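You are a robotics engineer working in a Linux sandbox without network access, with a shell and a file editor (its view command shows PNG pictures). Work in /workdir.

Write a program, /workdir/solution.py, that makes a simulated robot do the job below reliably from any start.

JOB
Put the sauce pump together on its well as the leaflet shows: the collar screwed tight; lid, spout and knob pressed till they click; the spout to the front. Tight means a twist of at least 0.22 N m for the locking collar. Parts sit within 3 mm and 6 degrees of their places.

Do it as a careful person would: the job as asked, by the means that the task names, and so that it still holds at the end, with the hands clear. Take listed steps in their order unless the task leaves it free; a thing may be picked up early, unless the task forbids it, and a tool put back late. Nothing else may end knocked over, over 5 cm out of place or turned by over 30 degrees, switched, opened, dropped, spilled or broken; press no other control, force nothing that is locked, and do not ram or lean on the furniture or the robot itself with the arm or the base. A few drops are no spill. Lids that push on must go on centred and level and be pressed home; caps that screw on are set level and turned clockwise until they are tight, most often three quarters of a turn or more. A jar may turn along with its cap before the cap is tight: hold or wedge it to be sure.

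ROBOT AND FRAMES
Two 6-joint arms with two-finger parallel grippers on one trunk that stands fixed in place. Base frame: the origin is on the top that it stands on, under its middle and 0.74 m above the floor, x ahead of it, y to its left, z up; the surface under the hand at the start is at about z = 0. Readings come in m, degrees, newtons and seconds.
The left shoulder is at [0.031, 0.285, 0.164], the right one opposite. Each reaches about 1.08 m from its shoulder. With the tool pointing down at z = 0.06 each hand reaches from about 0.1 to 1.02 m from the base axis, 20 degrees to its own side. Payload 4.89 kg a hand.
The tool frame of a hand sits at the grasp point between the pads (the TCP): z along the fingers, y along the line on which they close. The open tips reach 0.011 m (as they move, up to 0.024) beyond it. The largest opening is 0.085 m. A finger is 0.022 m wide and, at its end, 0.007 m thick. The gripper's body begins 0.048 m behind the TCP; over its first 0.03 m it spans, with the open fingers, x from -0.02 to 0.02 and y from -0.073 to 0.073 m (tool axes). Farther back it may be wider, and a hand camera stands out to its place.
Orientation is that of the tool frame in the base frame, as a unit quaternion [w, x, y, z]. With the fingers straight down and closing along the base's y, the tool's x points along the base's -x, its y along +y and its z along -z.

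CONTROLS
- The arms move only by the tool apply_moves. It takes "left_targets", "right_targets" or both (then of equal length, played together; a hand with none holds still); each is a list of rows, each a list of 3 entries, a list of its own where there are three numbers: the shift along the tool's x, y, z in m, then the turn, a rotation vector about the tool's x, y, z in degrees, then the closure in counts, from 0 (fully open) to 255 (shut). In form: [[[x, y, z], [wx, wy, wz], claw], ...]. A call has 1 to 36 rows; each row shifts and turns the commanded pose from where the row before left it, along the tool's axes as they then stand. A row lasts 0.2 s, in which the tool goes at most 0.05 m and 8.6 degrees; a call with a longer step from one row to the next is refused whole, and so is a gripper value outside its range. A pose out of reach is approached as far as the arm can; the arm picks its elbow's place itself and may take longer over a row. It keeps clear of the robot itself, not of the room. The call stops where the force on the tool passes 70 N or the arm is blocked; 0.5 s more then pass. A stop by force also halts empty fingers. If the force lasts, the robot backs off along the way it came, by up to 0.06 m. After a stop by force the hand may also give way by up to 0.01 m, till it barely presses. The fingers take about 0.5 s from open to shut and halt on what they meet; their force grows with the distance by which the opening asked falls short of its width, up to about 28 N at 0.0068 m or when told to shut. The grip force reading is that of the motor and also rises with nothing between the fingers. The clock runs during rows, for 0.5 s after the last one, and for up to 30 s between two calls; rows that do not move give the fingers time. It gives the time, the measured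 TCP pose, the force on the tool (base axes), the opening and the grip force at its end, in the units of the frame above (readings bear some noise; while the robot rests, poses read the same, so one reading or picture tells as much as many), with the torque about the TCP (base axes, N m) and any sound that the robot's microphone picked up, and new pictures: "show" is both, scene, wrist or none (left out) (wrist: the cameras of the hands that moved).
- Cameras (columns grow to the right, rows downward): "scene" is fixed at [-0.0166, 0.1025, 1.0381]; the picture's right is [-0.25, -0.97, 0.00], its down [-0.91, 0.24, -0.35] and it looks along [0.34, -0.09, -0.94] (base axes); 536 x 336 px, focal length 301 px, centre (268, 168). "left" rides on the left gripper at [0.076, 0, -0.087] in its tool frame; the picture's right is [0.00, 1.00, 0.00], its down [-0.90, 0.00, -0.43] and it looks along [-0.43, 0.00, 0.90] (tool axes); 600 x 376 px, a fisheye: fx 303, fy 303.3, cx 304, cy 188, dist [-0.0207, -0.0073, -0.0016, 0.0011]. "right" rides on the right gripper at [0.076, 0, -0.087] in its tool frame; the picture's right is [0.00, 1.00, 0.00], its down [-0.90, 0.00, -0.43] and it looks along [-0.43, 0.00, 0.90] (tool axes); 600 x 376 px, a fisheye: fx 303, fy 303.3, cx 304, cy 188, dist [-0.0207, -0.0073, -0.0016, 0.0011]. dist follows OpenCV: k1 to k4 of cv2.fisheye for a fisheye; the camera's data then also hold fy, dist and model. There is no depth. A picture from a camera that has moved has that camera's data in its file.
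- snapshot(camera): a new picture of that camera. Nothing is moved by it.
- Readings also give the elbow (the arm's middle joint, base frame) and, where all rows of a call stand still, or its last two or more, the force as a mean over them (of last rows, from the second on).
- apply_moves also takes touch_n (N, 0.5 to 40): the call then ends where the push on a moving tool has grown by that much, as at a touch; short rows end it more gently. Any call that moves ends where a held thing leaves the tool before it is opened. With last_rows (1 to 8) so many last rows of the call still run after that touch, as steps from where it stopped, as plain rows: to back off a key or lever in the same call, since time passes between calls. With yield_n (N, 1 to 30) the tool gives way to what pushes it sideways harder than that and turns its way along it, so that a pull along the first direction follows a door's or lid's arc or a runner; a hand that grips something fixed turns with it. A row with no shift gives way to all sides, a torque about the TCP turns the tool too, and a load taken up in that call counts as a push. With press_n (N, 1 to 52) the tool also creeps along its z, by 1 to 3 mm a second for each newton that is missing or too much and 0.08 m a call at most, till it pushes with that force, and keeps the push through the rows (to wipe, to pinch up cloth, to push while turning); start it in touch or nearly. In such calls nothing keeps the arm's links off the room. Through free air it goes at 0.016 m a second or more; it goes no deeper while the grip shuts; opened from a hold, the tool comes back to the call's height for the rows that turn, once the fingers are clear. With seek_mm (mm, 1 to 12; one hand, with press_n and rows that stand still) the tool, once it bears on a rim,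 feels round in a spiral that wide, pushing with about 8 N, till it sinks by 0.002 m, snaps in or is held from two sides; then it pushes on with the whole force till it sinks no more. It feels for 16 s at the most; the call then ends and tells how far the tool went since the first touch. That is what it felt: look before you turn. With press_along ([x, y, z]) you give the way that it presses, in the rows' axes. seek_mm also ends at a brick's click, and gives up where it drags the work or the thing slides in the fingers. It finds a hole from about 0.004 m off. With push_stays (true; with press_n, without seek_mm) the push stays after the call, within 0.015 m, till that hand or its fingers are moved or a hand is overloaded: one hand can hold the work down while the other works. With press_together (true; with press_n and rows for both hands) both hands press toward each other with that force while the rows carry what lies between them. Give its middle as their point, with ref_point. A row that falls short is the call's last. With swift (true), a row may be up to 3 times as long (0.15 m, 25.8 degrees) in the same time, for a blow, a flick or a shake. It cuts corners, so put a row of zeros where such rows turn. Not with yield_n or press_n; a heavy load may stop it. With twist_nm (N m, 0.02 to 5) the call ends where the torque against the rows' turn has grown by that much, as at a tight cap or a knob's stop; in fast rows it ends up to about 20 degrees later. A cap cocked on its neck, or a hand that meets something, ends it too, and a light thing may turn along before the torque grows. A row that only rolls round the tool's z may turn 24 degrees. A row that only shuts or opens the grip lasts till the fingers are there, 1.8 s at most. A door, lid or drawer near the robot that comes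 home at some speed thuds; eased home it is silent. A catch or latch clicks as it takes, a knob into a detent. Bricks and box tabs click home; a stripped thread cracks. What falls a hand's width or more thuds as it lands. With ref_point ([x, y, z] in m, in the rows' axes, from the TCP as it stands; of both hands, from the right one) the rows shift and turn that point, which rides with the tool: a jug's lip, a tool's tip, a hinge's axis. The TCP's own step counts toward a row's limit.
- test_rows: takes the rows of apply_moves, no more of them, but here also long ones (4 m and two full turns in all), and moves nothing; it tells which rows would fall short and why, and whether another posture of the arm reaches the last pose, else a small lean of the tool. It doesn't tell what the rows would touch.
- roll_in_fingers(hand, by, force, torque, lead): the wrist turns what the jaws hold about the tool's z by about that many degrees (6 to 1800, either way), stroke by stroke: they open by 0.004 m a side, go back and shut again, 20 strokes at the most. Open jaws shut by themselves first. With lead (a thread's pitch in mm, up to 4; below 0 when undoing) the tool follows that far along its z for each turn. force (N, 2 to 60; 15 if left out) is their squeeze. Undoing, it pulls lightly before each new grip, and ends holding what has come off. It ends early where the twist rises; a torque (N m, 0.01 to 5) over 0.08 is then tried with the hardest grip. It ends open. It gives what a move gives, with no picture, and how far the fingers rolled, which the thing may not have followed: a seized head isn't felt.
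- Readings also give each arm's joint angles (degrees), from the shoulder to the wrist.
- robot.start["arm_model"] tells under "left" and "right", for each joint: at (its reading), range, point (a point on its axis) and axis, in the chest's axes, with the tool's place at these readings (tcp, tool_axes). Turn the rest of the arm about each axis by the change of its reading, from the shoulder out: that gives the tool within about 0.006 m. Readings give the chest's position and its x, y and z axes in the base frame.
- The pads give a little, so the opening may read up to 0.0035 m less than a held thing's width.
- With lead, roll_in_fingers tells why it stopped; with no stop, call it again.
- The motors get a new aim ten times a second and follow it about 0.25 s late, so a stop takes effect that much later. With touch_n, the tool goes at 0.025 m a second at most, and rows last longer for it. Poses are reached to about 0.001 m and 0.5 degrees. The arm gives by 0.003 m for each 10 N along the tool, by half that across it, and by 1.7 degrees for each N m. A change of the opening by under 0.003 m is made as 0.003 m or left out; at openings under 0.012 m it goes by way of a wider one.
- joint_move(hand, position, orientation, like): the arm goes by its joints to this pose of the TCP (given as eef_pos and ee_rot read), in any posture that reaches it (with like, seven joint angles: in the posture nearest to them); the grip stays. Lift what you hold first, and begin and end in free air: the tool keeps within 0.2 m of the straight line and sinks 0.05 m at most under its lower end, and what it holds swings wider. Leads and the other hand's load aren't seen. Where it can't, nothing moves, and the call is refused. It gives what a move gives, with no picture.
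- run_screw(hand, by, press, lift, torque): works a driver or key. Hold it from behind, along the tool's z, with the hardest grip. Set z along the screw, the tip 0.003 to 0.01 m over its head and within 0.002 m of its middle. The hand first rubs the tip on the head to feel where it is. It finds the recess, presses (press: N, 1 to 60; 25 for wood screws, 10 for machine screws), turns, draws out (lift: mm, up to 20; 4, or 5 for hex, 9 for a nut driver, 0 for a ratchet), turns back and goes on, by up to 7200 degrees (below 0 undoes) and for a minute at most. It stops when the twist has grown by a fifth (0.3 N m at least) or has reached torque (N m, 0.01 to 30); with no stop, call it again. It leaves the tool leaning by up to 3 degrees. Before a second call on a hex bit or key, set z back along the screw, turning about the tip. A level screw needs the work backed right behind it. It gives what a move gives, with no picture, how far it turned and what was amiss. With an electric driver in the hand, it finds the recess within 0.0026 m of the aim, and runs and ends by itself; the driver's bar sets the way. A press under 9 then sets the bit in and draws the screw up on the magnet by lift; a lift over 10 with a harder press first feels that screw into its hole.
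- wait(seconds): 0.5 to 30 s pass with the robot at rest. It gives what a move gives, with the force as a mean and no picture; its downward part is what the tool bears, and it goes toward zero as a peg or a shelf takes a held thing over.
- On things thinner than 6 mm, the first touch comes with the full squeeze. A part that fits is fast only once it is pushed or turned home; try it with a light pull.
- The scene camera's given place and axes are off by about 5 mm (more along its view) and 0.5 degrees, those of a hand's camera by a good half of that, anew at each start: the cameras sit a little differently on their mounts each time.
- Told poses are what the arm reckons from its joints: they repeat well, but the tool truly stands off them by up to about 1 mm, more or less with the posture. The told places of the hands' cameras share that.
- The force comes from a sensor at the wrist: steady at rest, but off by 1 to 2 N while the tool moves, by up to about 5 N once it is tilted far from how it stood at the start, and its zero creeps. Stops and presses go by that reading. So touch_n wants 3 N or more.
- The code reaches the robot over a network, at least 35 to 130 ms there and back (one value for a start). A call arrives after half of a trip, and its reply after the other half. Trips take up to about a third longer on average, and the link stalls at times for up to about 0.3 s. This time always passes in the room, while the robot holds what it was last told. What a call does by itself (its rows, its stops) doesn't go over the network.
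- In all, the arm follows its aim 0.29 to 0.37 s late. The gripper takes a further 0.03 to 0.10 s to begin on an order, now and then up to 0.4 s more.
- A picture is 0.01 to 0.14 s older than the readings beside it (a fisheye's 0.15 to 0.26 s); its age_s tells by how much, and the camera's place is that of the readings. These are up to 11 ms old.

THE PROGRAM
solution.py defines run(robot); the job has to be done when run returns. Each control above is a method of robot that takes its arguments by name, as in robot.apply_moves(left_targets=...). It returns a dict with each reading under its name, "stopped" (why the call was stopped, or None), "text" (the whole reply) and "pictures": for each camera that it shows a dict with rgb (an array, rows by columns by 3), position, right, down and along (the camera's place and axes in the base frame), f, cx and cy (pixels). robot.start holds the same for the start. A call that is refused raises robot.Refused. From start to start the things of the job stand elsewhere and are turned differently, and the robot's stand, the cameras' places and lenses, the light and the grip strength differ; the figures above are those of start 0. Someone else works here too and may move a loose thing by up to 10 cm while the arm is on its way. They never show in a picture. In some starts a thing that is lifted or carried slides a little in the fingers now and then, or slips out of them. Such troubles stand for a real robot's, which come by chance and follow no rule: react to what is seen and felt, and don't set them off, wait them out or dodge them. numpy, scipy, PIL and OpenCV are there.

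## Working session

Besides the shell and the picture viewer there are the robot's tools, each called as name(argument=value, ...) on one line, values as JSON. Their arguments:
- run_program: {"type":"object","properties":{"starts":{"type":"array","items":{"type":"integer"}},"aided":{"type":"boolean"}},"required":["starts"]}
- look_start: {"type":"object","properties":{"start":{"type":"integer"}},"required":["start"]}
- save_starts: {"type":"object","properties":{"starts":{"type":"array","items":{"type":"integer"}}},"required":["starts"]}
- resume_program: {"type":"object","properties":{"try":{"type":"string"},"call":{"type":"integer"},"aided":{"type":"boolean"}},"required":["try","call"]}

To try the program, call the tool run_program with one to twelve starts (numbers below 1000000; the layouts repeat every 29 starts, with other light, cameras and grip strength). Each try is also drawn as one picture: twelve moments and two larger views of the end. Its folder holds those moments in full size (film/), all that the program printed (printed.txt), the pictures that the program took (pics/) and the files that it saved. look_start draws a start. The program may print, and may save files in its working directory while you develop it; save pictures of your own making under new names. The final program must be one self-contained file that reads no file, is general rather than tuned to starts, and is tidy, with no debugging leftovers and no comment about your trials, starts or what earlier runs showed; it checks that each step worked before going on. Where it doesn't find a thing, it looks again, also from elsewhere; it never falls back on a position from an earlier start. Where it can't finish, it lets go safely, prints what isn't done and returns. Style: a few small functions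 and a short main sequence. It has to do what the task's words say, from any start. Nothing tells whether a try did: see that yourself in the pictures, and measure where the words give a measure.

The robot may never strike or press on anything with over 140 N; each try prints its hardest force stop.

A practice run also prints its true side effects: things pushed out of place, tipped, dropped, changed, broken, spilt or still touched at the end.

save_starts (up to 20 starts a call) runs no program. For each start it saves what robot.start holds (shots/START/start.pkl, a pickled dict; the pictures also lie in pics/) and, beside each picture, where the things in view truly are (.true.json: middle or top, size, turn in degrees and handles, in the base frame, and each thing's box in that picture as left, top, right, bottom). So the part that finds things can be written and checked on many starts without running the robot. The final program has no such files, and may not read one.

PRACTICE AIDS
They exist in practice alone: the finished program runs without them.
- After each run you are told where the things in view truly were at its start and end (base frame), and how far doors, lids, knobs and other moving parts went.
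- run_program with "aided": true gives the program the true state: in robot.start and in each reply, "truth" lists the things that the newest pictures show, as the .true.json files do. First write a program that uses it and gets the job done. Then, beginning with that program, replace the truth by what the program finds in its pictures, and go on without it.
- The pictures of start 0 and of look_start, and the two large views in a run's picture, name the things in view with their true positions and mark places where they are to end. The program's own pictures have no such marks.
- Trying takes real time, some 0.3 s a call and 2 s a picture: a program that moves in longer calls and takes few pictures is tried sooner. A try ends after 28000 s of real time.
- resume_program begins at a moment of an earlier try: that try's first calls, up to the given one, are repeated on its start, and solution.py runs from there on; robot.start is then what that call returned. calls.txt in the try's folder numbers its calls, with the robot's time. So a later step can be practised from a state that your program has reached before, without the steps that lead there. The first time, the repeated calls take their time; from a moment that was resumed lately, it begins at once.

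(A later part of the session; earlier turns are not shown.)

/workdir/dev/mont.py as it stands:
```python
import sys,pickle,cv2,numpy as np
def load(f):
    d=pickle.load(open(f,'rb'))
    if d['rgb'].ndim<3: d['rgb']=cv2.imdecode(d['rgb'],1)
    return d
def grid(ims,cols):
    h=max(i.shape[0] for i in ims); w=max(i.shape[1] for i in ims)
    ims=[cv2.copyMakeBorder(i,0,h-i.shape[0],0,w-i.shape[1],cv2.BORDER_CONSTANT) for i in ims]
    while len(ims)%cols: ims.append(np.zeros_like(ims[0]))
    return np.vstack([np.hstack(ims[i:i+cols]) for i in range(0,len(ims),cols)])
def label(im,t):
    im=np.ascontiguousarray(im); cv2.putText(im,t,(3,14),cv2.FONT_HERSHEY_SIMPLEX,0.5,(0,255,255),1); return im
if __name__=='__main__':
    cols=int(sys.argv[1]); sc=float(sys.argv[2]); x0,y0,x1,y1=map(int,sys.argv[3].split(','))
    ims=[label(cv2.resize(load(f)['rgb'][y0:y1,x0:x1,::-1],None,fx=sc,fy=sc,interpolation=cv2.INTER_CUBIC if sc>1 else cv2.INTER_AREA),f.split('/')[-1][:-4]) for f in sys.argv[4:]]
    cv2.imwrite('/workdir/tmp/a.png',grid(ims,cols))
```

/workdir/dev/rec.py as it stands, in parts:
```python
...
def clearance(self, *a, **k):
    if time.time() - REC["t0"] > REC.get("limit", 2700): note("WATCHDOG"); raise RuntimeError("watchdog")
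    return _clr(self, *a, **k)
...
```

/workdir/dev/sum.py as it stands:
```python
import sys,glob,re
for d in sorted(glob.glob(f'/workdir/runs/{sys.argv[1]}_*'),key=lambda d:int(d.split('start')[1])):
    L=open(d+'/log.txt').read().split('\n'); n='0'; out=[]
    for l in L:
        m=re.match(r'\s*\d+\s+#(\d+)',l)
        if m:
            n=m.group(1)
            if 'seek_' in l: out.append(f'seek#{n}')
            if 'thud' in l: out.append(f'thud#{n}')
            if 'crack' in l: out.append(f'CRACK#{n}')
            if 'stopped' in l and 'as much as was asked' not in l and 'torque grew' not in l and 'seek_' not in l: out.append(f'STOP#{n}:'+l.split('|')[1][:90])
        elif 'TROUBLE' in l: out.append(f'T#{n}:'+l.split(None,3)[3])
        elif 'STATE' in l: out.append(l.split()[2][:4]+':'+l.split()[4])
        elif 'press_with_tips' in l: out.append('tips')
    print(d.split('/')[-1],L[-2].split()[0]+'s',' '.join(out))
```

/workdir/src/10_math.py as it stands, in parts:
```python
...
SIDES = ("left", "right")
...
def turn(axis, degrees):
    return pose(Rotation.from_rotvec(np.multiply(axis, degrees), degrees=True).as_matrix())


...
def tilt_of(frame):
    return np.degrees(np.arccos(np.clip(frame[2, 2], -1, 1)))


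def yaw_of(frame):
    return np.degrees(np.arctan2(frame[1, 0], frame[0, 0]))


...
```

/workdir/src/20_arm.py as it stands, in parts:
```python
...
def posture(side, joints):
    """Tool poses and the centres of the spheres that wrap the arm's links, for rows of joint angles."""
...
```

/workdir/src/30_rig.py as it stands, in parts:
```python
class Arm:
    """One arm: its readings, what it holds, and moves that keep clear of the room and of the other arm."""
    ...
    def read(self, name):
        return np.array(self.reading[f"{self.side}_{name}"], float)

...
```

```bash
cd /workdir; python3 dev/sum.py 037; awk '/> fit_part spout/,/STATE knob/' runs/037_start74/log.txt | grep -v "  view" | cut -c1-190 | head -150
```

```text
037_start61 2182s surv:35 T#44:the hand met something on its way to the lid lid:78 seek#99 barr:108 ball:132 spri:154 plun:183 coll:223 scre:273 tips ring:328 spou:379 knob:415
037_start63 2032s surv:34 lid:64 barr:89 ball:113 spri:135 plun:162 coll:202 scre:251 ring:292 spou:341 knob:376
037_start72 2227s surv:34 lid:69 barr:98 thud#118 ball:122 spri:145 plun:170 coll:212 scre:261 ring:302 T#331:there is no way to bring the spout to its place thud#338 spou:389 knob:423
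037_start74 2479s surv:35 lid:66 barr:93 thud#113 ball:117 spri:138 plun:165 coll:207 scre:257 tips ring:313 STOP#352: the right upper arm leant on something, up to 16 N / stopped in row 2 (right hand): the h thud#361 tips T#382:the spout is not on the pump spou:433 T#443:the knob is not in the right hand knob:482
037_start77 2082s surv:34 lid:66 barr:93 ball:118 spri:140 plun:168 coll:208 scre:257 ring:298 spou:347 knob:380
037_start79 2262s surv:35 lid:66 barr:93 thud#114 ball:118 spri:141 plun:171 coll:213 scre:264 seek#304 ring:312 STOP#338: stopped in row 6 (right hand): the held thing left the tool; the commanded pose is now th T#338:the spout is not in the right hand spou:392 knob:427
037_start80 2062s surv:34 lid:66 barr:93 thud#115 ball:119 spri:142 plun:168 coll:208 scre:258 ring:298 spou:347 knob:383
037_start81 2050s surv:36 lid:67 barr:95 thud#115 ball:119 spri:141 plun:167 coll:209 scre:262 ring:303 spou:354 knob:389
 1687 > fit_part spout
 1687 > true_up true
 1691   #314 l {'left_': 10} c 0 tcp [ 258.6 -199.6  255.2] F [0.8 0.5 0. ] Tz 0.05 o 85.0 q6 -14.5 | 
 1693   #315 l {'left_': 3} c 0 tcp [ 258.7 -200.7  254.3] F [1.2 0.4 0.1] Tz 0.05 o 85.0 q6 -14.5 | 
 1696   #316 l {'left_': 3} c 160 tcp [ 258.7 -200.7  254.4] F [1.1 0.4 0. ] Tz 0.05 o 31.8 q6 -14.5 | 
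 1697   #317 l {'left_': 3} c 160 tcp [ 258.7 -200.7  254.3] F [1.  0.1 0.3] Tz 0.05 o 31.8 q6 -0.2 | 
 1699   #318 l {'left_': 3} c 160 tcp [ 258.7 -200.7  255.2] F [1.  0.4 0.4] Tz 0.03 o 31.8 q6 -0.2 | 
 1703   #319 l {'left_': 11, 'touch': 6} c 160 tcp [ 258.1 -199.5  215.2] F [0.9 0.4 0.4] Tz 0.04 o 31.8 q6 -0.2 | 
 1708   #320 l {'left_': 3} c 255 tcp [ 258.1 -199.4  215.3] F [0.8 0.7 1. ] Tz 0.05 o 14.0 q6 -0.2 | 
 1711   #321 l {'left_': 3} c 160 tcp [ 258.1 -199.4  215.3] F [0.6 0.6 0.5] Tz 0.05 o 31.5 q6 -0.2 | 
 1715   #322 l {'left_': 9} c 160 tcp [ 258.2 -199.5  215.1] F [0.9 0.8 0.6] Tz 0.05 o 31.5 q6 89.8 | 
 1717   #323 l {'left_': 3} c 160 tcp [ 258.2 -199.5  215.1] F [0.8 0.9 0.6] Tz 0.05 o 31.5 q6 89.8 | 
 1721   #324 l {'left_': 3} c 255 tcp [ 258.4 -199.7  215.3] F [1.6 0.3 1. ] Tz 0.04 o 14.0 q6 89.7 | 
 1724   #325 l {'left_': 3} c 160 tcp [ 258.3 -199.7  215.2] F [1.  0.5 0.4] Tz 0.05 o 31.5 q6 89.7 | 
 1727   #326 l {'left_': 6} c 160 tcp [ 258.3 -199.8  264.3] F [0.7 0.4 0.1] Tz 0.01 o 31.5 q6 89.7 | 
 1729   #327 l {'left_': 3} c 0 tcp [ 258.3 -199.8  264.3] F [ 0.9  0.5 -0.1] Tz 0.01 o 84.7 q6 89.7 | 
 1729 > locate see_spout
 1734   #328 l {'left_': 10} c 0 tcp [133.6  22.9 366.4] F [1.1 0.2 0.2] Tz 0.02 o 84.7 q6 90.0 | 
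 1741   #329 r {'right': 19} c 0 tcp [ 300.4 -607.7  115. ] F [-0.5 -0.1 -0.3] Tz -0.03 o 84.7 q6 100.2 | 
 1755   #331 r {'right': 36} c 0 tcp [ 303.5 -612.7  119. ] F [-0.8  0.9  1.1] Tz -0.05 o 84.7 q6 -99.1 | 
 1758   #332 r {'right': 5} c 0 tcp [ 304.1 -613.2  113.8] F [-0.6  0.6  1.6] Tz -0.04 o 84.7 q6 -116.2 | 
 1761 search spout 2 0.63 [ 322.5 -601.2    9. ] t90.0 y-173 TRUE [ 322. -602.   10.] t90 y-172.0 foot -0.01
 1761 plan spout ('right', 'hand tilt', 6, 'held', '[-7.   0.  14.9] t90.0 y-90', 0.016)
 1771   #334 r {'right': 28} c 0 tcp [ 365.9 -610.1   83.4] F [-0.7 -0.2  0.6] Tz -0.02 o 84.7 q6 24.9 | 
 1772 still_there True TRUE [ 322. -602.   10.] t90 y-172.0 foot -0.01
 1775   #336 r {'right': 3} c 123 tcp [ 365.9 -610.1   83.4] F [-0.5 -0.1  0.8] Tz -0.02 o 44.1 q6 24.9 | 
 1777   #337 r {'right': 3} c 123 tcp [ 364.5 -610.3   83.8] F [-0.9 -0.1  0.6] Tz -0.02 o 44.1 q6 25.0 | 
 1781   #338 r {'right': 14, 'touch': 6} c 123 tcp [ 365.5 -610.4   28. ] F [-0.1  0.   0.7] Tz -0.02 o 44.1 q6 25.1 | 
 1784   #339 r {'right': 3} c 255 tcp [ 365.6 -610.4   28.1] F [-0.6  0.1  0.8] Tz -0.01 o 27.6 q6 25.1 | 
 1790   #340 r {'right': 8} c 255 tcp [ 365.1 -610.3   83.5] F [-0.5 -0.4 -0.1] Tz -0.03 o 27.6 q6 25.0 | 
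 1807   #341 r {'right': 36} c 255 tcp [ 267.8 -212.7  224.8] F [7.2 1.  2.6] Tz 0.29 o 29.7 q6 1.0 | the right upper arm leant on something, up to 7 N
 1810   #342 r {'right': 1} c 255 tcp [ 267.8 -212.7  224.7] F [7.4 0.7 2.1] Tz 0.29 o 29.7 q6 1.0 | the right upper arm leant on something, up to 7 N
 1810 > measure_held held_spout
 1834   #344 l {'left_': 29} c 0 tcp [ 226.6 -141.2  305.4] F [ 3.7 -0.3 -3.5] Tz -0.26 o 84.7 q6 0.4 | the right upper arm leant on something, up to 7 N
 1836 best_fit 2 [ 260.2 -199.8  217.8] t1.1 y-150 -> [ 261.7 -201.   218. ] t0.9 y-150 0.24 ['TRUE [ 227. -222.  247.] t10 y-57.0 foot 0.216']
 1836 best_fit 2 [ 260.2 -199.8  217.8] t1.1 y-150 -> [ 261.8 -202.4  218.3] t7.5 y-150 0.41 ['TRUE [ 227. -222.  247.] t10 y-57.0 foot 0.216']
 1842   #346 r {'right': 4} c 255 tcp [ 266.6 -209.5  222.5] F [17.   6.4 -0.9] Tz 0.26 o 30.8 q6 -8.0 | the right upper arm leant on something, up to 16 N
 1846   #347 r {'right': 3} c 255 tcp [ 266.8 -210.3  223. ] F [23.2 10.6 -4.5] Tz 0.09 o 30.8 q6 -8.3 | the right upper arm leant on something, up to 22 N
 1855   #348 r {'right': 9, 'touch': 6} c 255 tcp [ 265.  -210.5  198.7] F [15.9  9.  -3. ] Tz 0.08 o 32.5 q6 -8.1 | the right upper arm leant on something, up to 24 N
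 1855 lower True -0.5
 1861   #349 r {'right': 3} c 255 tcp [ 265.2 -210.6  198. ] F [16.1  8.6 -0.6] Tz 0.08 o 31.8 q6 -8.3 | the right upper arm leant on something, up to 15 N
 1867   #350 r {'right': 3} c 255 tcp [ 265.  -210.3  196.5] F [17.8  9.1  0.4] Tz 0.22 o 31.5 q6 -8.4 | the right upper arm leant on something, up to 17 N
 1874   #351 r {'right': 3} c 255 tcp [ 265.3 -210.9  193.5] F [18.2  8.3 -4.3] Tz 0.28 o 30.1 q6 -8.4 | the right upper arm leant on something, up to 17 N
 1878   #352 r {'right': 3} c 255 tcp [ 265.1 -211.2  192.2] F [ 4.9  0.3 -4.1] Tz 0.34 o 22.4 q6 -6.3 | the right upper arm leant on something, up to 16 N / stopped in row 2 (right hand): t
 1883   #353 r {'right': 3} c 255 tcp [ 264.7 -211.   191.7] F [ 3.6 -0.8 -1.2] Tz 0.39 o 22.0 q6 -6.3 | 
 1888   #354 r {'right': 3} c 255 tcp [ 264.6 -210.9  190.4] F [ 3.1 -1.  -0.8] Tz 0.41 o 21.3 q6 -6.3 | 
 1893   #355 r {'right': 3} c 255 tcp [ 264.2 -211.   188.6] F [ 1.8 -0.4 -0.6] Tz 0.4 o 20.3 q6 -6.4 | 
 1899   #356 r {'right': 3} c 255 tcp [ 263.1 -212.1  186.7] F [-3.  -5.  -3.2] Tz 0.41 o 14.3 q6 -6.5 | 
 1905   #357 r {'right': 3} c 255 tcp [ 263.1 -212.1  186.6] F [-2.6 -5.7  5.3] Tz 0.46 o 14.3 q6 -6.4 | 
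 1911   #358 r {'right': 3} c 255 tcp [ 263.  -212.   186.5] F [-2.5 -6.1 10.2] Tz 0.42 o 14.3 q6 -6.4 | 
 1921   #359 r {'right': 3} c 135 tcp [ 262.1 -212.6  186.3] F [ 3.1 -1.5 -3.8] Tz 0.3 o 40.3 q6 -5.7 | 
 1927   #360 r {'right': 8} c 135 tcp [ 304.4 -280.1  179.1] F [ 3.  -1.1 -4.3] Tz 0.3 o 40.3 q6 -6.9 | 
 1930   #361 r {'right': 3} c 0 tcp [ 304.4 -280.   179. ] F [ 3.  -1.4 -3.5] Tz 0.28 o 85.0 q6 -6.9 | heard: thud
 1930 > press_with_tips tips
 1941   #362 r {'right': 36} c 0 tcp [ 357.6 -916.5  400.2] F [-0.4  0.4 -0.4] Tz -0.01 o 85.0 q6 -10.2 | 
 1943   #363 r {'right': 6} c 0 tcp [ 474.9 -869.8  400. ] F [-0.2  0.1  0. ] Tz -0.03 o 85.0 q6 -7.0 | 
 1946   #364 l {'left_': 10} c 0 tcp [ 258.4 -200.   285.7] F [0.8 0.4 0.4] Tz 0.03 o 84.7 q6 0.7 | 
 1948   #365 l {'left_': 3} c 0 tcp [ 258.9 -200.5  285.7] F [ 0.5  0.6 -0.1] Tz 0.03 o 84.7 q6 0.7 | 
 1950   #366 l {'left_': 3} c 237 tcp [ 258.9 -200.5  285.6] F [0.7 0.7 0. ] Tz 0.03 o 5.6 q6 0.7 | 
 1956   #367 l {'left_': 16, 'touch': 4} c 237 tcp [ 258.9 -200.4  245.2] F [1.  0.4 0.1] Tz 0.06 o 5.6 q6 0.7 | 
 1958   #368 l {'left_': 3} c 237 tcp [ 258.9 -200.5  243.4] F [0.9 0.6 0.2] Tz 0.05 o 5.6 q6 0.7 | 
 1960   #369 l {'left_': 3} c 237 tcp [ 258.9 -200.5  241.9] F [0.9 0.6 0.1] Tz 0.06 o 5.6 q6 0.7 | 
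 1962   #370 l {'left_': 3} c 237 tcp [ 258.9 -200.5  240.8] F [ 1.2  0.7 -0.1] Tz 0.04 o 5.6 q6 0.7 | 
 1963   #371 l {'left_': 3} c 237 tcp [ 258.9 -200.7  238.8] F [0.9 0.5 0.5] Tz 0.02 o 5.6 q6 0.7 | 
 1966   #372 l {'left_': 3} c 237 tcp [ 258.8 -200.5  237.8] F [0.9 0.4 0.3] Tz 0.03 o 5.6 q6 0.7 | 
 1968   #373 l {'left_': 3} c 237 tcp [ 258.9 -200.5  235.7] F [0.8 0.8 0.3] Tz 0.05 o 5.6 q6 0.7 | 
 1970   #374 l {'left_': 3} c 237 tcp [ 258.9 -200.3  234.6] F [0.8 0.5 0.4] Tz 0.05 o 5.6 q6 0.7 | 
 1972   #375 l {'left_': 3} c 237 tcp [ 258.8 -200.5  232.8] F [0.9 0.5 0.2] Tz 0.05 o 5.6 q6 0.7 | 
 1974   #376 l {'left_': 3} c 237 tcp [ 258.8 -200.3  231.2] F [0.8 0.7 0.5] Tz 0.06 o 5.6 q6 0.7 | 
 1977   #377 l {'left_': 3} c 237 tcp [ 258.9 -200.5  230.4] F [0.9 0.6 0.3] Tz 0.06 o 5.6 q6 0.7 | 
 1979   #378 l {'left_': 7} c 237 tcp [ 258.7 -200.4  290.1] F [ 0.9  0.8 -0.2] Tz 0.02 o 5.6 q6 0.7 | 
 1981   #379 l {'left_': 3} c 0 tcp [ 258.8 -200.5  290. ] F [ 1.   1.  -0.1] Tz 0.03 o 84.7 q6 0.5 | 
 1981 > inspect on_spout
 1984   #380 l {'left_': 9} c 0 tcp [ 230.9 -152.1  330.3] F [ 3.2  0.  -3.2] Tz -0.19 o 84.7 q6 0.5 | 
 1994   #382 l {'left_': 26} c 0 tcp [ 307.  -172.   330.1] F [ 3.2 -0.6  2.3] Tz -0.17 o 84.7 q6 -113.1 | 
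 1996 best_fit 2 [ 257.2 -201.2  188. ] t1.8 y-150 -> [ 257.8 -212.9  177.7] t3.5 y-157 0.06 ['TRUE [ 359. -297.   19.] t4 y-4.0 foot -0.006']
 1996 TROUBLE fit_part the spout is not on the pump
 1996 > fit_part spout
 1996 > true_up true
 1999   #384 r {'right': 8} c 0 tcp [ 343.4 -960.9  399.9] F [-0.2  0.   0.2] Tz -0.03 o 85.0 q6 -7.1 | 
 2004   #385 l {'left_': 15} c 0 tcp [ 258.  -200.2  255.2] F [1.2 0.9 0.5] Tz 0.06 o 84.7 q6 -119.3 | 
 2006   #386 l {'left_': 3} c 0 tcp [ 259.2 -199.9  255.4] F [0.8 0.8 0.5] Tz 0.05 o 84.7 q6 -119.9 | 
 2008   #387 l {'left_': 3} c 160 tcp [ 259.2 -199.9  255.4] F [0.8 0.8 0.5] Tz 0.04 o 31.8 q6 -119.9 | 
 2011   #388 l {'left_': 10} c 160 tcp [ 259.2 -199.7  255.1] F [1.2 0.4 0.4] Tz 0.05 o 31.8 q6 -0.2 | 
 2013   #389 l {'left_': 3} c 160 tcp [ 258.6 -200.4  255. ] F [1.2 0.6 0.3] Tz 0.04 o 31.8 q6 -0.1 | 
 2017   #390 l {'left_': 10, 'touch': 6} c 160 tcp [ 258.6 -199.   215.1] F [0.9 1.  0.3] Tz 0.05 o 31.8 q6 -0.2 | 
 2021   #391 l {'left_': 3} c 255 tcp [ 258.6 -199.   215.2] F [1.3 0.9 0.5] Tz 0.06 o 14.0 q6 -0.2 | 
 2024   #392 l {'left_': 3} c 160 tcp [ 258.6 -199.   215.2] F [0.9 0.8 0.2] Tz 0.05 o 31.5 q6 -0.2 | 
 2027   #393 l {'left_': 9} c 160 tcp [ 258.6 -199.   214.9] F [0.9 0.6 0.4] Tz 0.05 o 31.5 q6 90.0 | 
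 2028   #394 l {'left_': 3} c 160 tcp [ 258.7 -200.6  214.8] F [0.7 0.6 0.5] Tz 0.04 o 31.5 q6 90.0 | 
 2033   #395 l {'left_': 3} c 255 tcp [ 258.7 -200.6  214.9] F [0.7 0.6 0.9] Tz 0.04 o 14.0 q6 90.0 | 
 2037   #396 l {'left_': 3} c 160 tcp [ 258.7 -200.6  214.9] F [0.7 0.5 0.6] Tz 0.03 o 31.5 q6 90.0 | 
 2040   #397 l {'left_': 6} c 160 tcp [ 258.4 -200.7  265.2] F [ 0.9  0.4 -0.2] Tz 0.04 o 31.5 q6 90.0 | 
 2042   #398 l {'left_': 3} c 0 tcp [ 258.4 -200.8  265.2] F [ 0.9  0.6 -0.3] Tz 0.04 o 85.0 q6 90.0 | 
 2042 > locate see_spout
 2047   #399 l {'left_': 5} c 0 tcp [ 338.8 -140.1  277.6] F [ 1.9 -0.4  0.8] Tz -0.03 o 85.0 q6 76.4 | 
 2049 search spout 1 0.47 [ 359.1 -298.5   21.5] t0.0 y-95 TRUE [ 359. -297.   19.] t4 y-4.0 foot -0.006
 2054   #401 l {'left_': 8} c 0 tcp [ 379.3 -287.5  124.5] F [1.  0.7 0.1] Tz 0.04 o 85.0 q6 85.4 | 
 2062   #403 l {'left_': 21} c 0 tcp [ 353.8 -276.7  124.1] F [ 2.1 -0.3 -1.2] Tz -0.07 o 85.0 q6 -19.0 | 
 2065 search spout 2 0.57 [ 360.1 -297.    18.4] t4.0 y-93 TRUE [ 359. -297.   19.] t4 y-4.0 foot -0.006
 2066 plan spout ('left', 'hand tilt', 18, 'held', '[-6.1  0.  37.6] t165.0 y-134', 0.016)
 2073   #405 l {'left_': 12} c 0 tcp [ 364.3 -257.8   92.9] F [0.7 0.9 1. ] Tz 0.09 o 85.0 q6 8.2 | 
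 2075 still_there True TRUE [ 359. -297.   19.] t4 y-4.0 foot -0.006
 2076   #407 l {'left_': 3} c 123 tcp [ 364.3 -257.8   93. ] F [0.4 1.  1.2] Tz 0.08 o 44.1 q6 8.2 | 
 2078   #408 l {'left_': 3} c 123 tcp [ 365.1 -258.5   91.7] F [0.1 0.8 1.4] Tz 0.07 o 44.1 q6 8.1 | 
 2082   #409 l {'left_': 13, 'touch': 6} c 123 tcp [ 364.  -257.5   38. ] F [0.1 1.  1.7] Tz 0.07 o 44.1 q6 8.1 | 
 2085   #410 l {'left_': 3} c 255 tcp [ 364.2 -257.6   38.1] F [0.7 1.3 1.7] Tz 0.11 o 28.0 q6 8.4 | 
 2089   #411 l {'left_': 8} c 255 tcp [ 364.2 -257.8   92.6] F [0.4 1.2 1.2] Tz 0.07 o 28.0 q6 8.4 | 
 2097   #412 l {'left_': 10} c 255 tcp [ 261.7 -202.   255.8] F [0.7 1.1 1.4] Tz 0.07 o 28.0 q6 13.5 | 
 2097 > measure_held held_spout
 2101 best_fit 1 [ 259.  -199.2  217.9] t0.1 y-90 -> [ 262.  -202.   216.9] t0.2 y-90 0.46 ['TRUE [ 264. -245.  240.] t1 y4.0 foot 0.218']
 2101 best_fit 1 [ 259.  -199.2  217.9] t0.1 y-90 -> [ 262.2 -202.3  215.5] t0.7 y-91 0.49 ['TRUE [ 264. -245.  240.] t1 y4.0 foot 0.218']
 2111   #414 l {'left_': 3} c 255 tcp [ 258.  -200.8  256.3] F [0.8 0.8 1.1] Tz 0.08 o 28.0 q6 13.7 | 
 2116   #415 l {'left_': 3} c 255 tcp [ 258.5 -199.7  256.3] F [0.7 0.7 0.8] Tz 0.07 o 28.0 q6 14.1 | 
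 2126   #416 l {'left_': 9, 'touch': 6} c 255 tcp [ 258.9 -200.   234.3] F [0.8 1.2 6.2] Tz 0.09 o 28.0 q6 14.1 | 
 2126 lower True 1.9
 2132   #417 l {'left_': 3} c 255 tcp [ 258.8 -200.1  231.5] F [0.5 0.9 4.4] Tz 0.06 o 28.0 q6 14.1 | 
 2138   #418 l {'left_': 3} c 255 tcp [ 259.1 -200.4  231.2] F [0.7 0.9 6.1] Tz 0.05 o 28.0 q6 14.1 | 
 2144   #419 l {'left_': 3} c 255 tcp [ 259.2 -200.2  230.2] F [0.7 1.1 9.6] Tz 0.07 o 28.0 q6 14.1 | 
 2149   #420 l {'left_': 3} c 255 tcp [ 259.  -200.   229.9] F [ 0.7  0.7 10.8] Tz 0.05 o 28.0 q6 14.2 | 
 2154   #421 l {'left_': 3} c 255 tcp [ 259.  -200.1  229.3] F [ 1.   1.  13.2] Tz 0.07 o 28.0 q6 14.2 | 
 2159   #422 l {'left_': 3} c 255 tcp [ 259.1 -200.2  228.7] F [ 0.8  1.2 15.3] Tz 0.06 o 28.0 q6 14.2 | 
 2164   #423 l {'left_': 3} c 255 tcp [ 259.3 -200.3  224.9] F [ 0.3  1.1 11.2] Tz 0.08 o 28.0 q6 14.1 | heard: snap
 2169   #424 l {'left_': 3} c 255 tcp [ 259.1 -200.2  224.8] F [ 0.6  1.1 13.1] Tz 0.08 o 28.0 q6 14.2 | 
 2174   #425 l {'left_': 3} c 255 tcp [ 259.3 -200.5  224.7] F [ 0.3  1.4 17.4] Tz 0.07 o 28.0 q6 14.1 | 
 2180   #426 l {'left_': 3} c 135 tcp [ 259.3 -200.5  224.8] F [0.4 0.9 1.3] Tz 0.09 o 39.9 q6 14.2 | 
 2182   #427 l {'left_': 8} c 135 tcp [ 272.6 -214.4  294.9] F [0.4 1.1 1.4] Tz 0.08 o 39.9 q6 13.8 | 
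 2184   #428 l {'left_': 3} c 0 tcp [ 272.6 -214.4  294.8] F [0.2 1.  1.2] Tz 0.07 o 84.7 q6 13.8 | 
 2184 > inspect on_spout
 2191   #429 l {'left_': 19} c 0 tcp [ 210.4 -227.6  330.8] F [-0.2  2.1 -2.1] Tz -0.11 o 85.0 q6 112.1 | 
 2201   #431 l {'left_': 36} c 0 tcp [ 291.8 -182.5  312.1] F [1.3 0.2 2.2] Tz 0.04 o 85.0 q6 -98.6 | 
 2204   #432 l {'left_': 7} c 0 tcp [ 312.4 -185.6  329. ] F [ 2.5 -0.2  2.8] Tz -0.07 o 85.0 q6 -128.1 | 
 2206 best_fit 2 [ 260.  -200.8  188. ] t0.5 y-90 -> [ 259.6 -200.5  186.3] t1.1 y-86 0.4 ['TRUE [ 262. -242.  209.] t0 y4.0 foot 0.188']
 2206 STATE spout call 433 MB 403
 2206 > fit_part knob
 2206 > locate see_knob
 2213   #434 r {'right': 17} c 0 tcp [ 142.1 -714.9   91.7] F [-0.3  0.  -0.2] Tz -0.03 o 85.0 q6 -9.9 | 
 2223   #436 r {'right': 29} c 0 tcp [ 135.7 -689.7   97. ] F [-1.   0.6  1.4] Tz -0.08 o 85.0 q6 -149.1 | 
 2226 search knob 2 0.83 [ 138.3 -685.7   12.3] t0.0 y-1 TRUE [ 139. -685.   13.] t0 y37.0 foot 0.0
 2227 plan knob ('right', 'hand tilt', 0, 'held', '[ 0.  -0.  30.9] t180.0 y-135', 0.016)
 2232   #438 r {'right': 7} c 0 tcp [ 138.  -685.5   85.6] F [-0.6 -0.1 -0.6] Tz -0.05 o 85.0 q6 -147.2 | 
 2234 still_there True TRUE [ 139. -685.   13.] t0 y37.0 foot 0.0
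 2236   #440 r {'right': 3} c 93 tcp [ 138.  -685.4   85.5] F [-0.5 -0.4 -0.6] Tz -0.05 o 53.9 q6 -147.2 | 
 2238   #441 r {'right': 3} c 93 tcp [ 138.  -685.4   85.5] F [-0.3  0.  -0.5] Tz -0.05 o 53.9 q6 -147.2 | 
 2243   #442 r {'right': 14, 'touch': 6} c 93 tcp [ 138.2 -685.8   30.7] F [-0.3  0.2 -0.3] Tz -0.03 o 53.9 q6 -147.4 | 
 2245   #443 r {'right': 3} c 255 tcp [ 138.2 -685.8   30.7] F [-0.2  0.2 -0.1] Tz -0.03 o 0.0 q6 -147.4 | 
 2245 TROUBLE fit_part the knob is not in the right hand
 2247   #444 r {'right': 3} c 225 tcp [ 138.2 -685.8   30.7] F [-0.3  0.3 -0.3] Tz -0.03 o 10.1 q6 -147.4 | 
 2250   #445 r {'right': 10} c 225 tcp [ 139.1 -685.5  149.3] F [-0.8  0.2 -0.2] Tz -0.07 o 10.1 q6 -147.2 | 
 2252   #446 r {'right': 3} c 0 tcp [ 139.1 -685.6  149.3] F [-0.7  0.1 -0.6] Tz -0.06 o 85.0 q6 -147.2 | 
```

View /workdir/runs/037_start74/film.png

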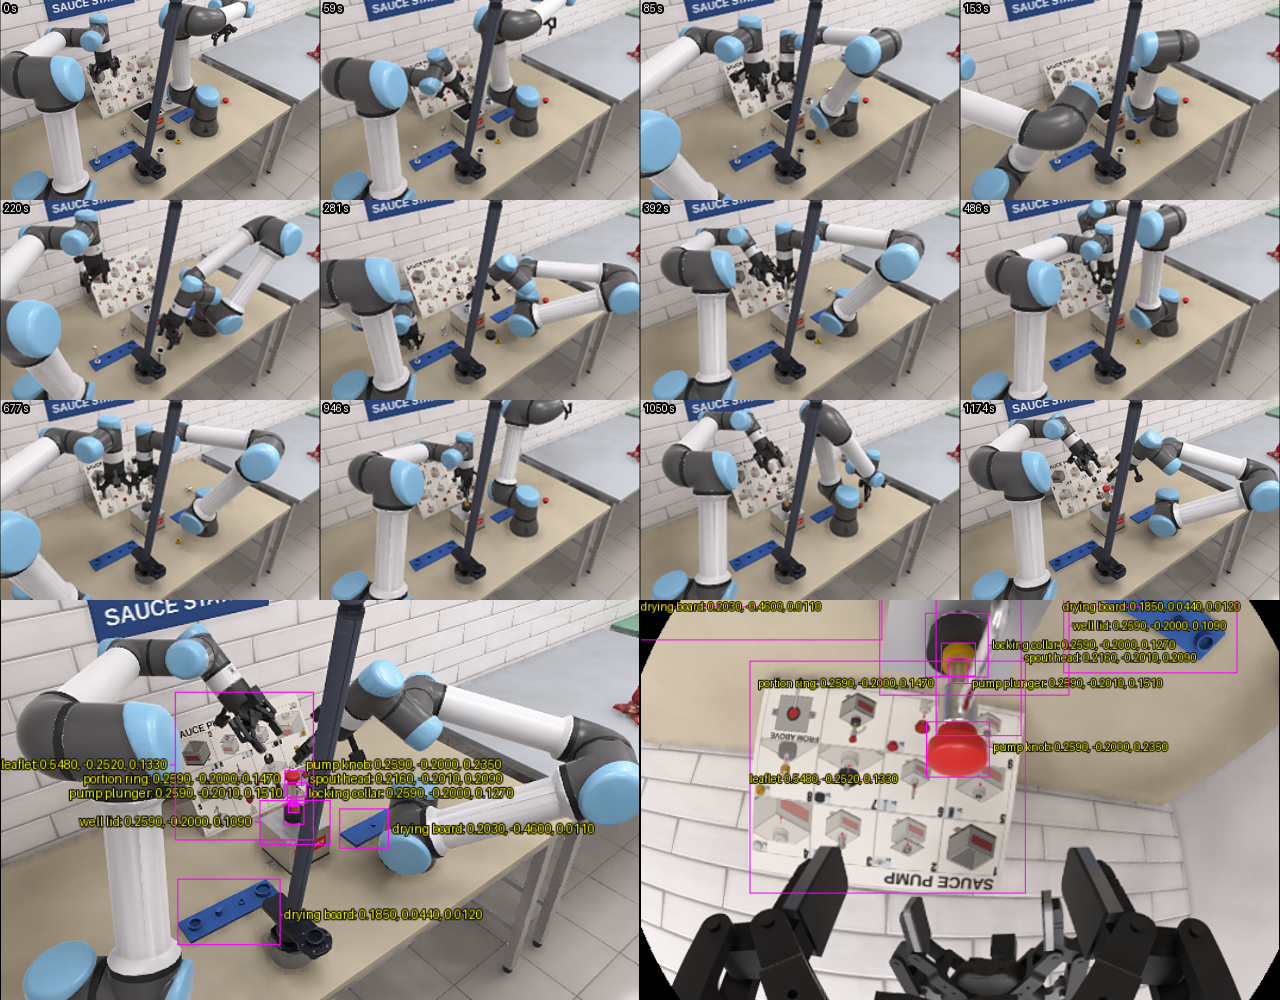

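```bash
cd /workdir; grep -c leant runs/03*/log.txt | grep -v ":0"; echo; awk '/#32[0-9] /{f=1} f&&/#352 /{exit} f' runs/037_start72/log.txt | grep -v "  view" | cut -c1-190; echo; awk '/#33[0-9] /{f=1} f&&/#345 /{exit} f' runs/037_start79/log.txt | grep -v "  view" | cut -c1-190; echo;  awk '/STATE survey/{f=1} f&&/#60 /{exit} f' runs/037_start61/log.txt | grep -v "  view" | cut -c1-190
```

```text
runs/037_start74/log.txt:10

 1707   #320 r {'right': 26} c 0 tcp [ 370.1 -358.3  110.6] F [-0.4  0.1  0.8] Tz 0.02 o 85.0 q6 41.8 | 
 1710 search spout 2 0.64 [ 386.1 -375.9    8.7] t90.0 y131 TRUE [ 385. -376.   10.] t90 y131.0 foot -0.01
 1710 plan spout ('right', 'hand tilt', 6, 'held', '[-7.   0.  14.9] t90.0 y-90', 0.016)
 1717   #322 r {'right': 18} c 0 tcp [ 401.7 -416.4   83.2] F [-0.2 -0.1  0.5] Tz 0.01 o 85.0 q6 119.2 | 
 1718 still_there True TRUE [ 385. -376.   10.] t90 y131.0 foot -0.01
 1720   #324 r {'right': 3} c 123 tcp [ 401.7 -416.3   83.2] F [0.2 0.  0.5] Tz 0.01 o 43.5 q6 119.2 | 
 1722   #325 r {'right': 3} c 123 tcp [ 401.7 -416.3   83.2] F [-0.2  0.   0.5] Tz 0.01 o 43.5 q6 119.2 | 
 1726   #326 r {'right': 14, 'touch': 6} c 123 tcp [ 401.5 -416.5   27.2] F [0.5 0.3 0.4] Tz 0.02 o 43.5 q6 118.6 | 
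 1729   #327 r {'right': 3} c 255 tcp [ 401.5 -416.5   27.4] F [ 0.4 -0.2  1.1] Tz 0.02 o 27.5 q6 118.6 | 
 1733   #328 r {'right': 8} c 255 tcp [ 401.  -416.4   82.6] F [ 0.   0.  -1.1] Tz 0.0 o 27.5 q6 118.6 | 
 1751   #329 r {'right': 33} c 255 tcp [317.3  38.2 222.7] F [ 3.2 -2.3 -3.6] Tz 0.25 o 27.5 q6 0.7 | 
 1751 > measure_held held_spout
 1765   #331 l {'left_': 11} c 0 tcp [262.2  98.4 302.5] F [-1.4  1.1  0.5] Tz -0.07 o 85.0 q6 -10.8 | 
 1767 best_fit 2 [309.8  51.1 215.7] t0.1 y-150 -> [311.   48.4 214.2] t0.8 y-150 0.43 ['TRUE [274.  28. 237.] t3 y-60.0 foot 0.214']
 1767 best_fit 2 [309.8  51.1 215.7] t0.1 y-150 -> [311.1  48.3 214.2] t1.3 y-150 0.43 ['TRUE [274.  28. 237.] t3 y-60.0 foot 0.214']
 1767 TROUBLE fit_part there is no way to bring the spout to its place
 1775   #333 r {'right': 5, 'touch': 15} c 255 tcp [317.3  38.  262.7] F [ 3.2 -2.2 -4.7] Tz 0.25 o 27.5 q6 0.6 | 
 1784   #334 r {'right': 20, 'touch': 5} c 255 tcp [317.5  38.  209.8] F [ 3.  -2.  -4.3] Tz 0.26 o 27.5 q6 0.7 | stopped in row 5 (right hand): the force on the tool changed by as much as w
 1789   #335 r {'right': 3} c 142 tcp [317.5  38.  209.7] F [ 3.2 -1.8 -4.3] Tz 0.27 o 37.2 q6 0.7 | 
 1794   #336 r {'right': 6} c 142 tcp [317.6  38.  259.4] F [ 3.1 -2.2 -4.4] Tz 0.22 o 37.2 q6 0.7 | 
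 1797   #337 r {'right': 3} c 0 tcp [317.6  38.  259.2] F [ 3.  -2.3 -4.6] Tz 0.21 o 85.0 q6 0.7 | 
 1797 > fit_part spout
 1797 > true_up true
 1807   #338 r {'right': 28} c 0 tcp [ 392.6 -192.3  368. ] F [ 0.1  0.4 -0.5] Tz 0.0 o 85.0 q6 0.8 | heard: thud
 1811   #339 l {'left_': 10} c 0 tcp [308.9  49.8 255.5] F [-0.3  0.5  0. ] Tz -0.03 o 85.0 q6 -6.2 | 
 1812   #340 l {'left_': 3} c 0 tcp [308.2  50.2 254.6] F [-0.3  0.2 -0.1] Tz -0.02 o 85.0 q6 -6.2 | 
 1815   #341 l {'left_': 3} c 160 tcp [308.2  50.2 254.6] F [-0.4  0.3  0. ] Tz -0.01 o 31.6 q6 -6.2 | 
 1816   #342 l {'left_': 3} c 160 tcp [308.3  50.1 254.5] F [-0.2  0.2 -0.1] Tz -0.02 o 31.6 q6 -0.4 | 
 1818   #343 l {'left_': 3} c 160 tcp [309.2  49.8 255.4] F [-0.3  0.2 -0.7] Tz -0.02 o 31.6 q6 -0.4 | 
 1821   #344 l {'left_': 11, 'touch': 6} c 160 tcp [308.2  50.2 214.6] F [-0.5 -0.1 -0.1] Tz -0.01 o 31.6 q6 -0.4 | 
 1826   #345 l {'left_': 3} c 255 tcp [308.2  50.2 214.6] F [-0.4  0.2  0.1] Tz -0.01 o 13.9 q6 -0.4 | 
 1829   #346 l {'left_': 3} c 160 tcp [308.2  50.2 214.6] F [-0.2  0.3 -0.2] Tz -0.01 o 31.6 q6 -0.4 | 
 1831   #347 l {'left_': 9} c 160 tcp [308.3  50.1 214.5] F [-0.3  0.  -0.2] Tz 0.0 o 31.6 q6 89.6 | 
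 1833   #348 l {'left_': 3} c 160 tcp [308.2  50.2 214.5] F [-0.3  0.2  0. ] Tz 0.0 o 31.6 q6 89.6 | 
 1838   #349 l {'left_': 3} c 255 tcp [308.3  50.2 215.4] F [-0.3 -0.1 -0.2] Tz -0.02 o 13.9 q6 89.6 | 
 1841   #350 l {'left_': 3} c 160 tcp [308.3  50.2 215.4] F [-0.8 -0.1 -0.3] Tz -0.02 o 31.6 q6 89.6 | 
 1843   #351 l {'left_': 6} c 160 tcp [308.7  50.8 265.1] F [-0.2 -0.1 -0.7] Tz -0.03 o 31.6 q6 89.5 | 

 1818   #330 r {'right': 33} c 0 tcp [ 303.2 -426.9  112. ] F [ 0.5 -0.2  2.3] Tz -0.01 o 85.0 q6 78.9 | 
 1821 search spout 2 0.65 [ 303.8 -449.9    9.1] t90.0 y135 TRUE [ 303. -451.   10.] t90 y136.0 foot -0.01
 1821 plan spout ('right', 'hand tilt', 9, 'held', '[-7.   0.  14.9] t90.0 y-90', 0.016)
 1827   #332 r {'right': 13} c 0 tcp [ 325.4 -492.1   83.7] F [-0.3 -0.1  0.1] Tz 0.04 o 85.0 q6 89.9 | 
 1829 still_there True TRUE [ 303. -451.   10.] t90 y136.0 foot -0.01
 1831   #334 r {'right': 3} c 123 tcp [ 325.3 -492.1   83.7] F [-0.6  0.  -0.1] Tz 0.04 o 43.9 q6 89.9 | 
 1832   #335 r {'right': 3} c 123 tcp [ 325.4 -492.1   83.7] F [-0.5  0.5 -0.3] Tz 0.05 o 43.9 q6 90.3 | 
 1837   #336 r {'right': 14, 'touch': 6} c 123 tcp [ 325.4 -491.7   27.6] F [0.1 0.2 0.5] Tz 0.04 o 43.9 q6 90.5 | 
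 1840   #337 r {'right': 3} c 255 tcp [ 325.4 -491.7   27.7] F [0.1 0.5 0.9] Tz 0.05 o 28.1 q6 90.5 | 
 1843   #338 r {'right': 8} c 255 tcp [ 325.2 -491.7   77.7] F [0.2 0.9 0. ] Tz 0.04 o 0.0 q6 90.5 | stopped in row 6 (right hand): the held thing left the tool; the commanded pose is now th
 1843 TROUBLE fit_part the spout is not in the right hand
 1845   #339 r {'right': 3} c 225 tcp [ 325.2 -491.6   77.7] F [ 0.4  0.4 -0.3] Tz 0.05 o 9.9 q6 90.5 | 
 1847   #340 r {'right': 7} c 225 tcp [ 325.1 -491.5  150. ] F [-0.6  0.7  0.4] Tz 0.03 o 9.9 q6 90.5 | 
 1849   #341 r {'right': 3} c 0 tcp [ 325.1 -491.5  149.9] F [-0.6  0.6  0.4] Tz 0.03 o 85.0 q6 90.5 | 
 1849 > fit_part spout
 1849 > true_up true
 1853   #342 l {'left_': 13} c 0 tcp [308.5   0.5 255.5] F [-0.5 -0.6  0.1] Tz 0.04 o 85.0 q6 28.1 | 
 1855   #343 l {'left_': 3} c 0 tcp [307.5   0.  255.4] F [-0.2 -0.4  0.2] Tz 0.04 o 85.0 q6 28.2 | 
 1856   #344 l {'left_': 3} c 160 tcp [307.5  -0.1 255.4] F [-0.3 -0.4  0.1] Tz 0.04 o 32.0 q6 28.3 | 

  315 STATE survey call 35 MB 405
  315 [(array([ 0.0012,  0.0008, -0.0018]), array([ 0.0003, -0.0003, -0.    ])), (array([ 0.0007, -0.0023, -0.0032]), array([-0.0003,  0.0003, -0.0002]))] [307.8 250.1   0. ] t0.0 y-0
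  315 > fit_part lid
  315 > locate see_lid
  363   #36 l {'left_': 20} c 0 tcp [414.4  58.2 123.5] F [-0.5  0.6  0.5] Tz 0.01 o 85.0 q6 60.0 | 
  378   #38 l {'left_': 20} c 0 tcp [408.6  24.8 123.3] F [0.1 0.6 1.2] Tz 0.05 o 85.0 q6 159.6 | 
  382 search lid 2 0.74 [396.6  47.9  16.2] t0.1 y-0 TRUE [397.  48.  17.] t0 y-90.0 foot 0.0
  383 plan lid ('left', 'hand tilt', 0, 'held', '[ 0.   0.  35.1] t180.0 y-45', 0.016)
  390   #40 l {'left_': 8} c 0 tcp [397.1  47.8  89.6] F [-0.7 -0.7  0.8] Tz 0.02 o 85.0 q6 166.9 | 
  393 still_there True TRUE [397.  48.  17.] t0 y-90.0 foot 0.0
  396   #42 l {'left_': 3} c 75 tcp [397.1  47.7  89.6] F [-0.5 -0.7  0.7] Tz 0.02 o 60.4 q6 166.9 | 
  398   #43 l {'left_': 3} c 75 tcp [397.1  47.7  89.6] F [-0.7 -0.8  0.6] Tz 0.02 o 60.4 q6 166.9 | 
  403   #44 l {'left_': 13, 'touch': 6} c 75 tcp [396.6  48.3  51.7] F [0.5 0.  2.5] Tz 0.03 o 60.4 q6 166.9 | stopped in row 10 (left hand): the force on the tool changed by as much as was 
  403 TROUBLE fit_part the hand met something on its way to the lid
  408   #45 l {'left_': 9} c 75 tcp [396.   48.3 150. ] F [-0.6 -0.2 -0.3] Tz 0.0 o 60.4 q6 167.0 | 
  412   #46 l {'left_': 3} c 0 tcp [396.   48.3 150. ] F [-0.3 -0.5  0. ] Tz 0.0 o 85.0 q6 167.0 | 
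  412 > fit_part lid
  412 > locate see_lid
  415   #47 l {'left_': 3} c 0 tcp [381.5  63.8 124.1] F [-0.1 -0.2  0.6] Tz 0.03 o 85.0 q6 166.6 | 
  431   #49 l {'left_': 31} c 0 tcp [378.5  29.1 123.1] F [-1.1 -2.5  1.1] Tz 0.08 o 85.0 q6 92.0 | 
  435 search lid 2 0.72 [369.   36.3  16.3] t0.1 y-5 TRUE [369.  36.  17.] t0 y-94.0 foot 0.0
  436 plan lid ('left', 'hand tilt', 0, 'held', '[-0.   0.  35.1] t180.0 y-120', 0.016)
  442   #51 l {'left_': 7} c 0 tcp [368.6  36.   90.7] F [-0.3 -0.1  0.4] Tz 0.02 o 85.0 q6 90.3 | 
  444 still_there True TRUE [369.  36.  17.] t0 y-94.0 foot 0.0
  447   #53 l {'left_': 3} c 75 tcp [368.6  36.   90.7] F [ 0.1 -0.2  0.3] Tz 0.02 o 60.4 q6 90.3 | 
  449   #54 l {'left_': 3} c 75 tcp [368.3  36.7  89.6] F [0.  0.5 0.8] Tz 0.03 o 60.4 q6 90.3 | 
  455   #55 l {'left_': 13, 'touch': 6} c 75 tcp [369.9  36.4  34.1] F [-0.2 -0.6  1.1] Tz 0.01 o 60.4 q6 90.2 | 
  460   #56 l {'left_': 3} c 255 tcp [369.9  36.4  34.2] F [-1.7  0.   4.3] Tz 0.02 o 42.6 q6 90.6 | 
  466   #57 l {'left_': 8} c 255 tcp [369.8  36.3  89.5] F [ 0.  -0.5 -1.6] Tz 0.0 o 42.6 q6 90.6 | 
  476   #58 l {'left_': 12} c 255 tcp [308.  249.9 146.4] F [ 0.1 -0.9 -1.1] Tz 0.01 o 42.6 q6 67.5 | 
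  476 > measure_held held_lid
```

```bash
cd /workdir/dev; cat > t50.py <<'E'
exec(open('/workdir/dev/off.py').read())
for d in sorted(glob.glob('/workdir/runs/03[257]_*')):
    for f in sorted(glob.glob(d+'/v*held_spout.pkl'))[:1]:
        x=load(f); s=[h for h in SIDES if x['holds'][h][0]][0]
        q=np.delete(x['state'][s+'_joint angles'],2); T=posture(s,q)[0][0]; P=T@x['holds'][s][1]
        a=Arm(None,s,x['state'],{}); a.other=Arm(None,[h for h in SIDES if h!=s][0],x['state'],{}); a.part,a.held=x['holds'][s]
        print(d[14:],s,q,'tilt',round(180-tilt_of(T)),'swing',round(yaw_of(turn(Z,180)@P)),'gap',(1000*a.clearance(q)).round(),x['places']['well'][:2,3].round(2))
E
python3 t50.py; python3 - <<'E'
import pickle
s=pickle.load(open('/workdir/shots/0/start.pkl','rb'))
print([j['range'] for j in s['arm_model']['right']['joints']] if 'joints' in s['arm_model']['right'] else s['arm_model']['right'])
E
```

```text
032_start1 right [28.7 32.2 88.4 30.2 16.2 -0.3] tilt 90 swing 30 gap [25.] [0.31 0.15]
032_start11 left [ 55.3  43.9  67.9  21.8 109.6   0.2] tilt 90 swing 15 gap [25.] [0.26 0.05]
032_start12 right [ -2.1   2.3 129.7  42.8  16.6   0.6] tilt 90 swing -1 gap [25.] [ 0.31 -0.05]
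032_start13 right [ 10.9 -25.  138.9 124.6  45.9 -75.1] tilt 45 swing -15 gap [25.] [ 0.31 -0.05]
032_start6 left [ 55.8  19.1  98.   49.3 137.1 163.4] tilt 75 swing -30 gap [25.] [0.31 0.15]
032_start7 right [ 58.3  41.1 115.  246.   88.5   0. ] tilt 90 swing -30 gap [25.] [0.31 0.25]
032_start8 right [ 32.2  37.7 125.  252.2  32.4  -0.6] tilt 90 swing -15 gap [25.] [0.31 0.15]
032_start9 left [ 40.3  37.5  79.6  26.9 110.2  -0.1] tilt 90 swing 15 gap [25.] [0.31 0.15]
035_start10 left [ 52.9  37.8  78.5  26.6 112.5   0. ] tilt 90 swing 0 gap [25.] [0.26 0.1 ]
035_start15 right [18.9 24.9 99.9 34.3 26.4 -0.7] tilt 90 swing 30 gap [25.] [0.31 0.05]
035_start16 right [ -23.8  -38.6  133.5   62.6   56.4 -139. ] tilt 45 swing 0 gap [22.] [ 0.26 -0.2 ]
035_start17 right [28.7 32.  88.6 30.7 16.   0.2] tilt 90 swing 45 gap [25.] [0.31 0.15]
035_start18 right [ 18.9  25.1 100.1  35.4  26.5   0.3] tilt 90 swing 30 gap [25.] [0.31 0.05]
035_start4 left [19.  24.9 99.7 35.2 26.1  0.8] tilt 90 swing 120 gap [25.] [ 0.31 -0.05]
037_start61 left [ 25.5  29.5  93.1  32.5 109.9  -0.3] tilt 90 swing 30 gap [25.] [0.31 0.25]
037_start63 left [ 55.3  43.8  67.9  21.9 109.3   0.2] tilt 90 swing 0 gap [25.] [0.26 0.05]
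037_start72 right [ 16.   17.3 111.7  39.6  14.    0.7] tilt 90 swing 30 gap [25.] [0.31 0.05]
037_start74 right [-24.6   1.5 131.1  42.3  54.3   1. ] tilt 90 swing 30 gap [-13.] [ 0.26 -0.2 ]
037_start77 right [ 18.6  24.9 100.2  34.6  26.1  -0.8] tilt 90 swing 30 gap [25.] [0.31 0.05]
037_start79 right [  9.3  13.8 116.2  40.2  20.5   0.1] tilt 90 swing 15 gap [25.] [0.31 0.  ]
037_start80 right [ 21.8  -4.9 141.6 170.2  36.6 -50.7] tilt 60 swing -15 gap [25.] [0.31 0.05]
037_start81 right [-21.1  -0.3 132.9  42.4  36.2  -0.2] tilt 90 swing 0 gap [25.] [ 0.31 -0.15]
{'at': [0.37, 14.59, 0.0, 84.39, 99.06, 89.99, 0.38], 'range': [[-170.0, 170.0], [-95.0, 112.0], [0.0, 0.0], [2.0, 164.0], [-66.0, 273.0], [-170.0, 170.0], [-175.0, 175.0]], 'point': [[0.06, -0.42, 0.0], [0.0591, -0.282, 0.0], [0.0591, -0.282, 0.0], [0.167, -0.4123, 0.4113], [0.5542, -0.4098, 0.3502], [0.5534, -0.2828, 0.3502], [0.6535, -0.2821, 0.2503]], 'axis': [[0.0, 0.0, 1.0], [-0.0065, 1.0, 0.0], [0.0, 0.0, 0.0], [-0.0065, 1.0, 0.0], [0.0065, -1.0, 0.0], [-1.0, -0.0065, -0.0013], [0.0013, 0.0001, -1.0]], 'slides': [False, False, False, False, False, False, False], 'tcp': [0.6537, -0.2821, 0.1082], 'tool_axes': [[-1.0, 0.0002, -0.0013], [0.0002, 1.0, 0.0001], [0.0013, 0.0001, -1.0]]}
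```

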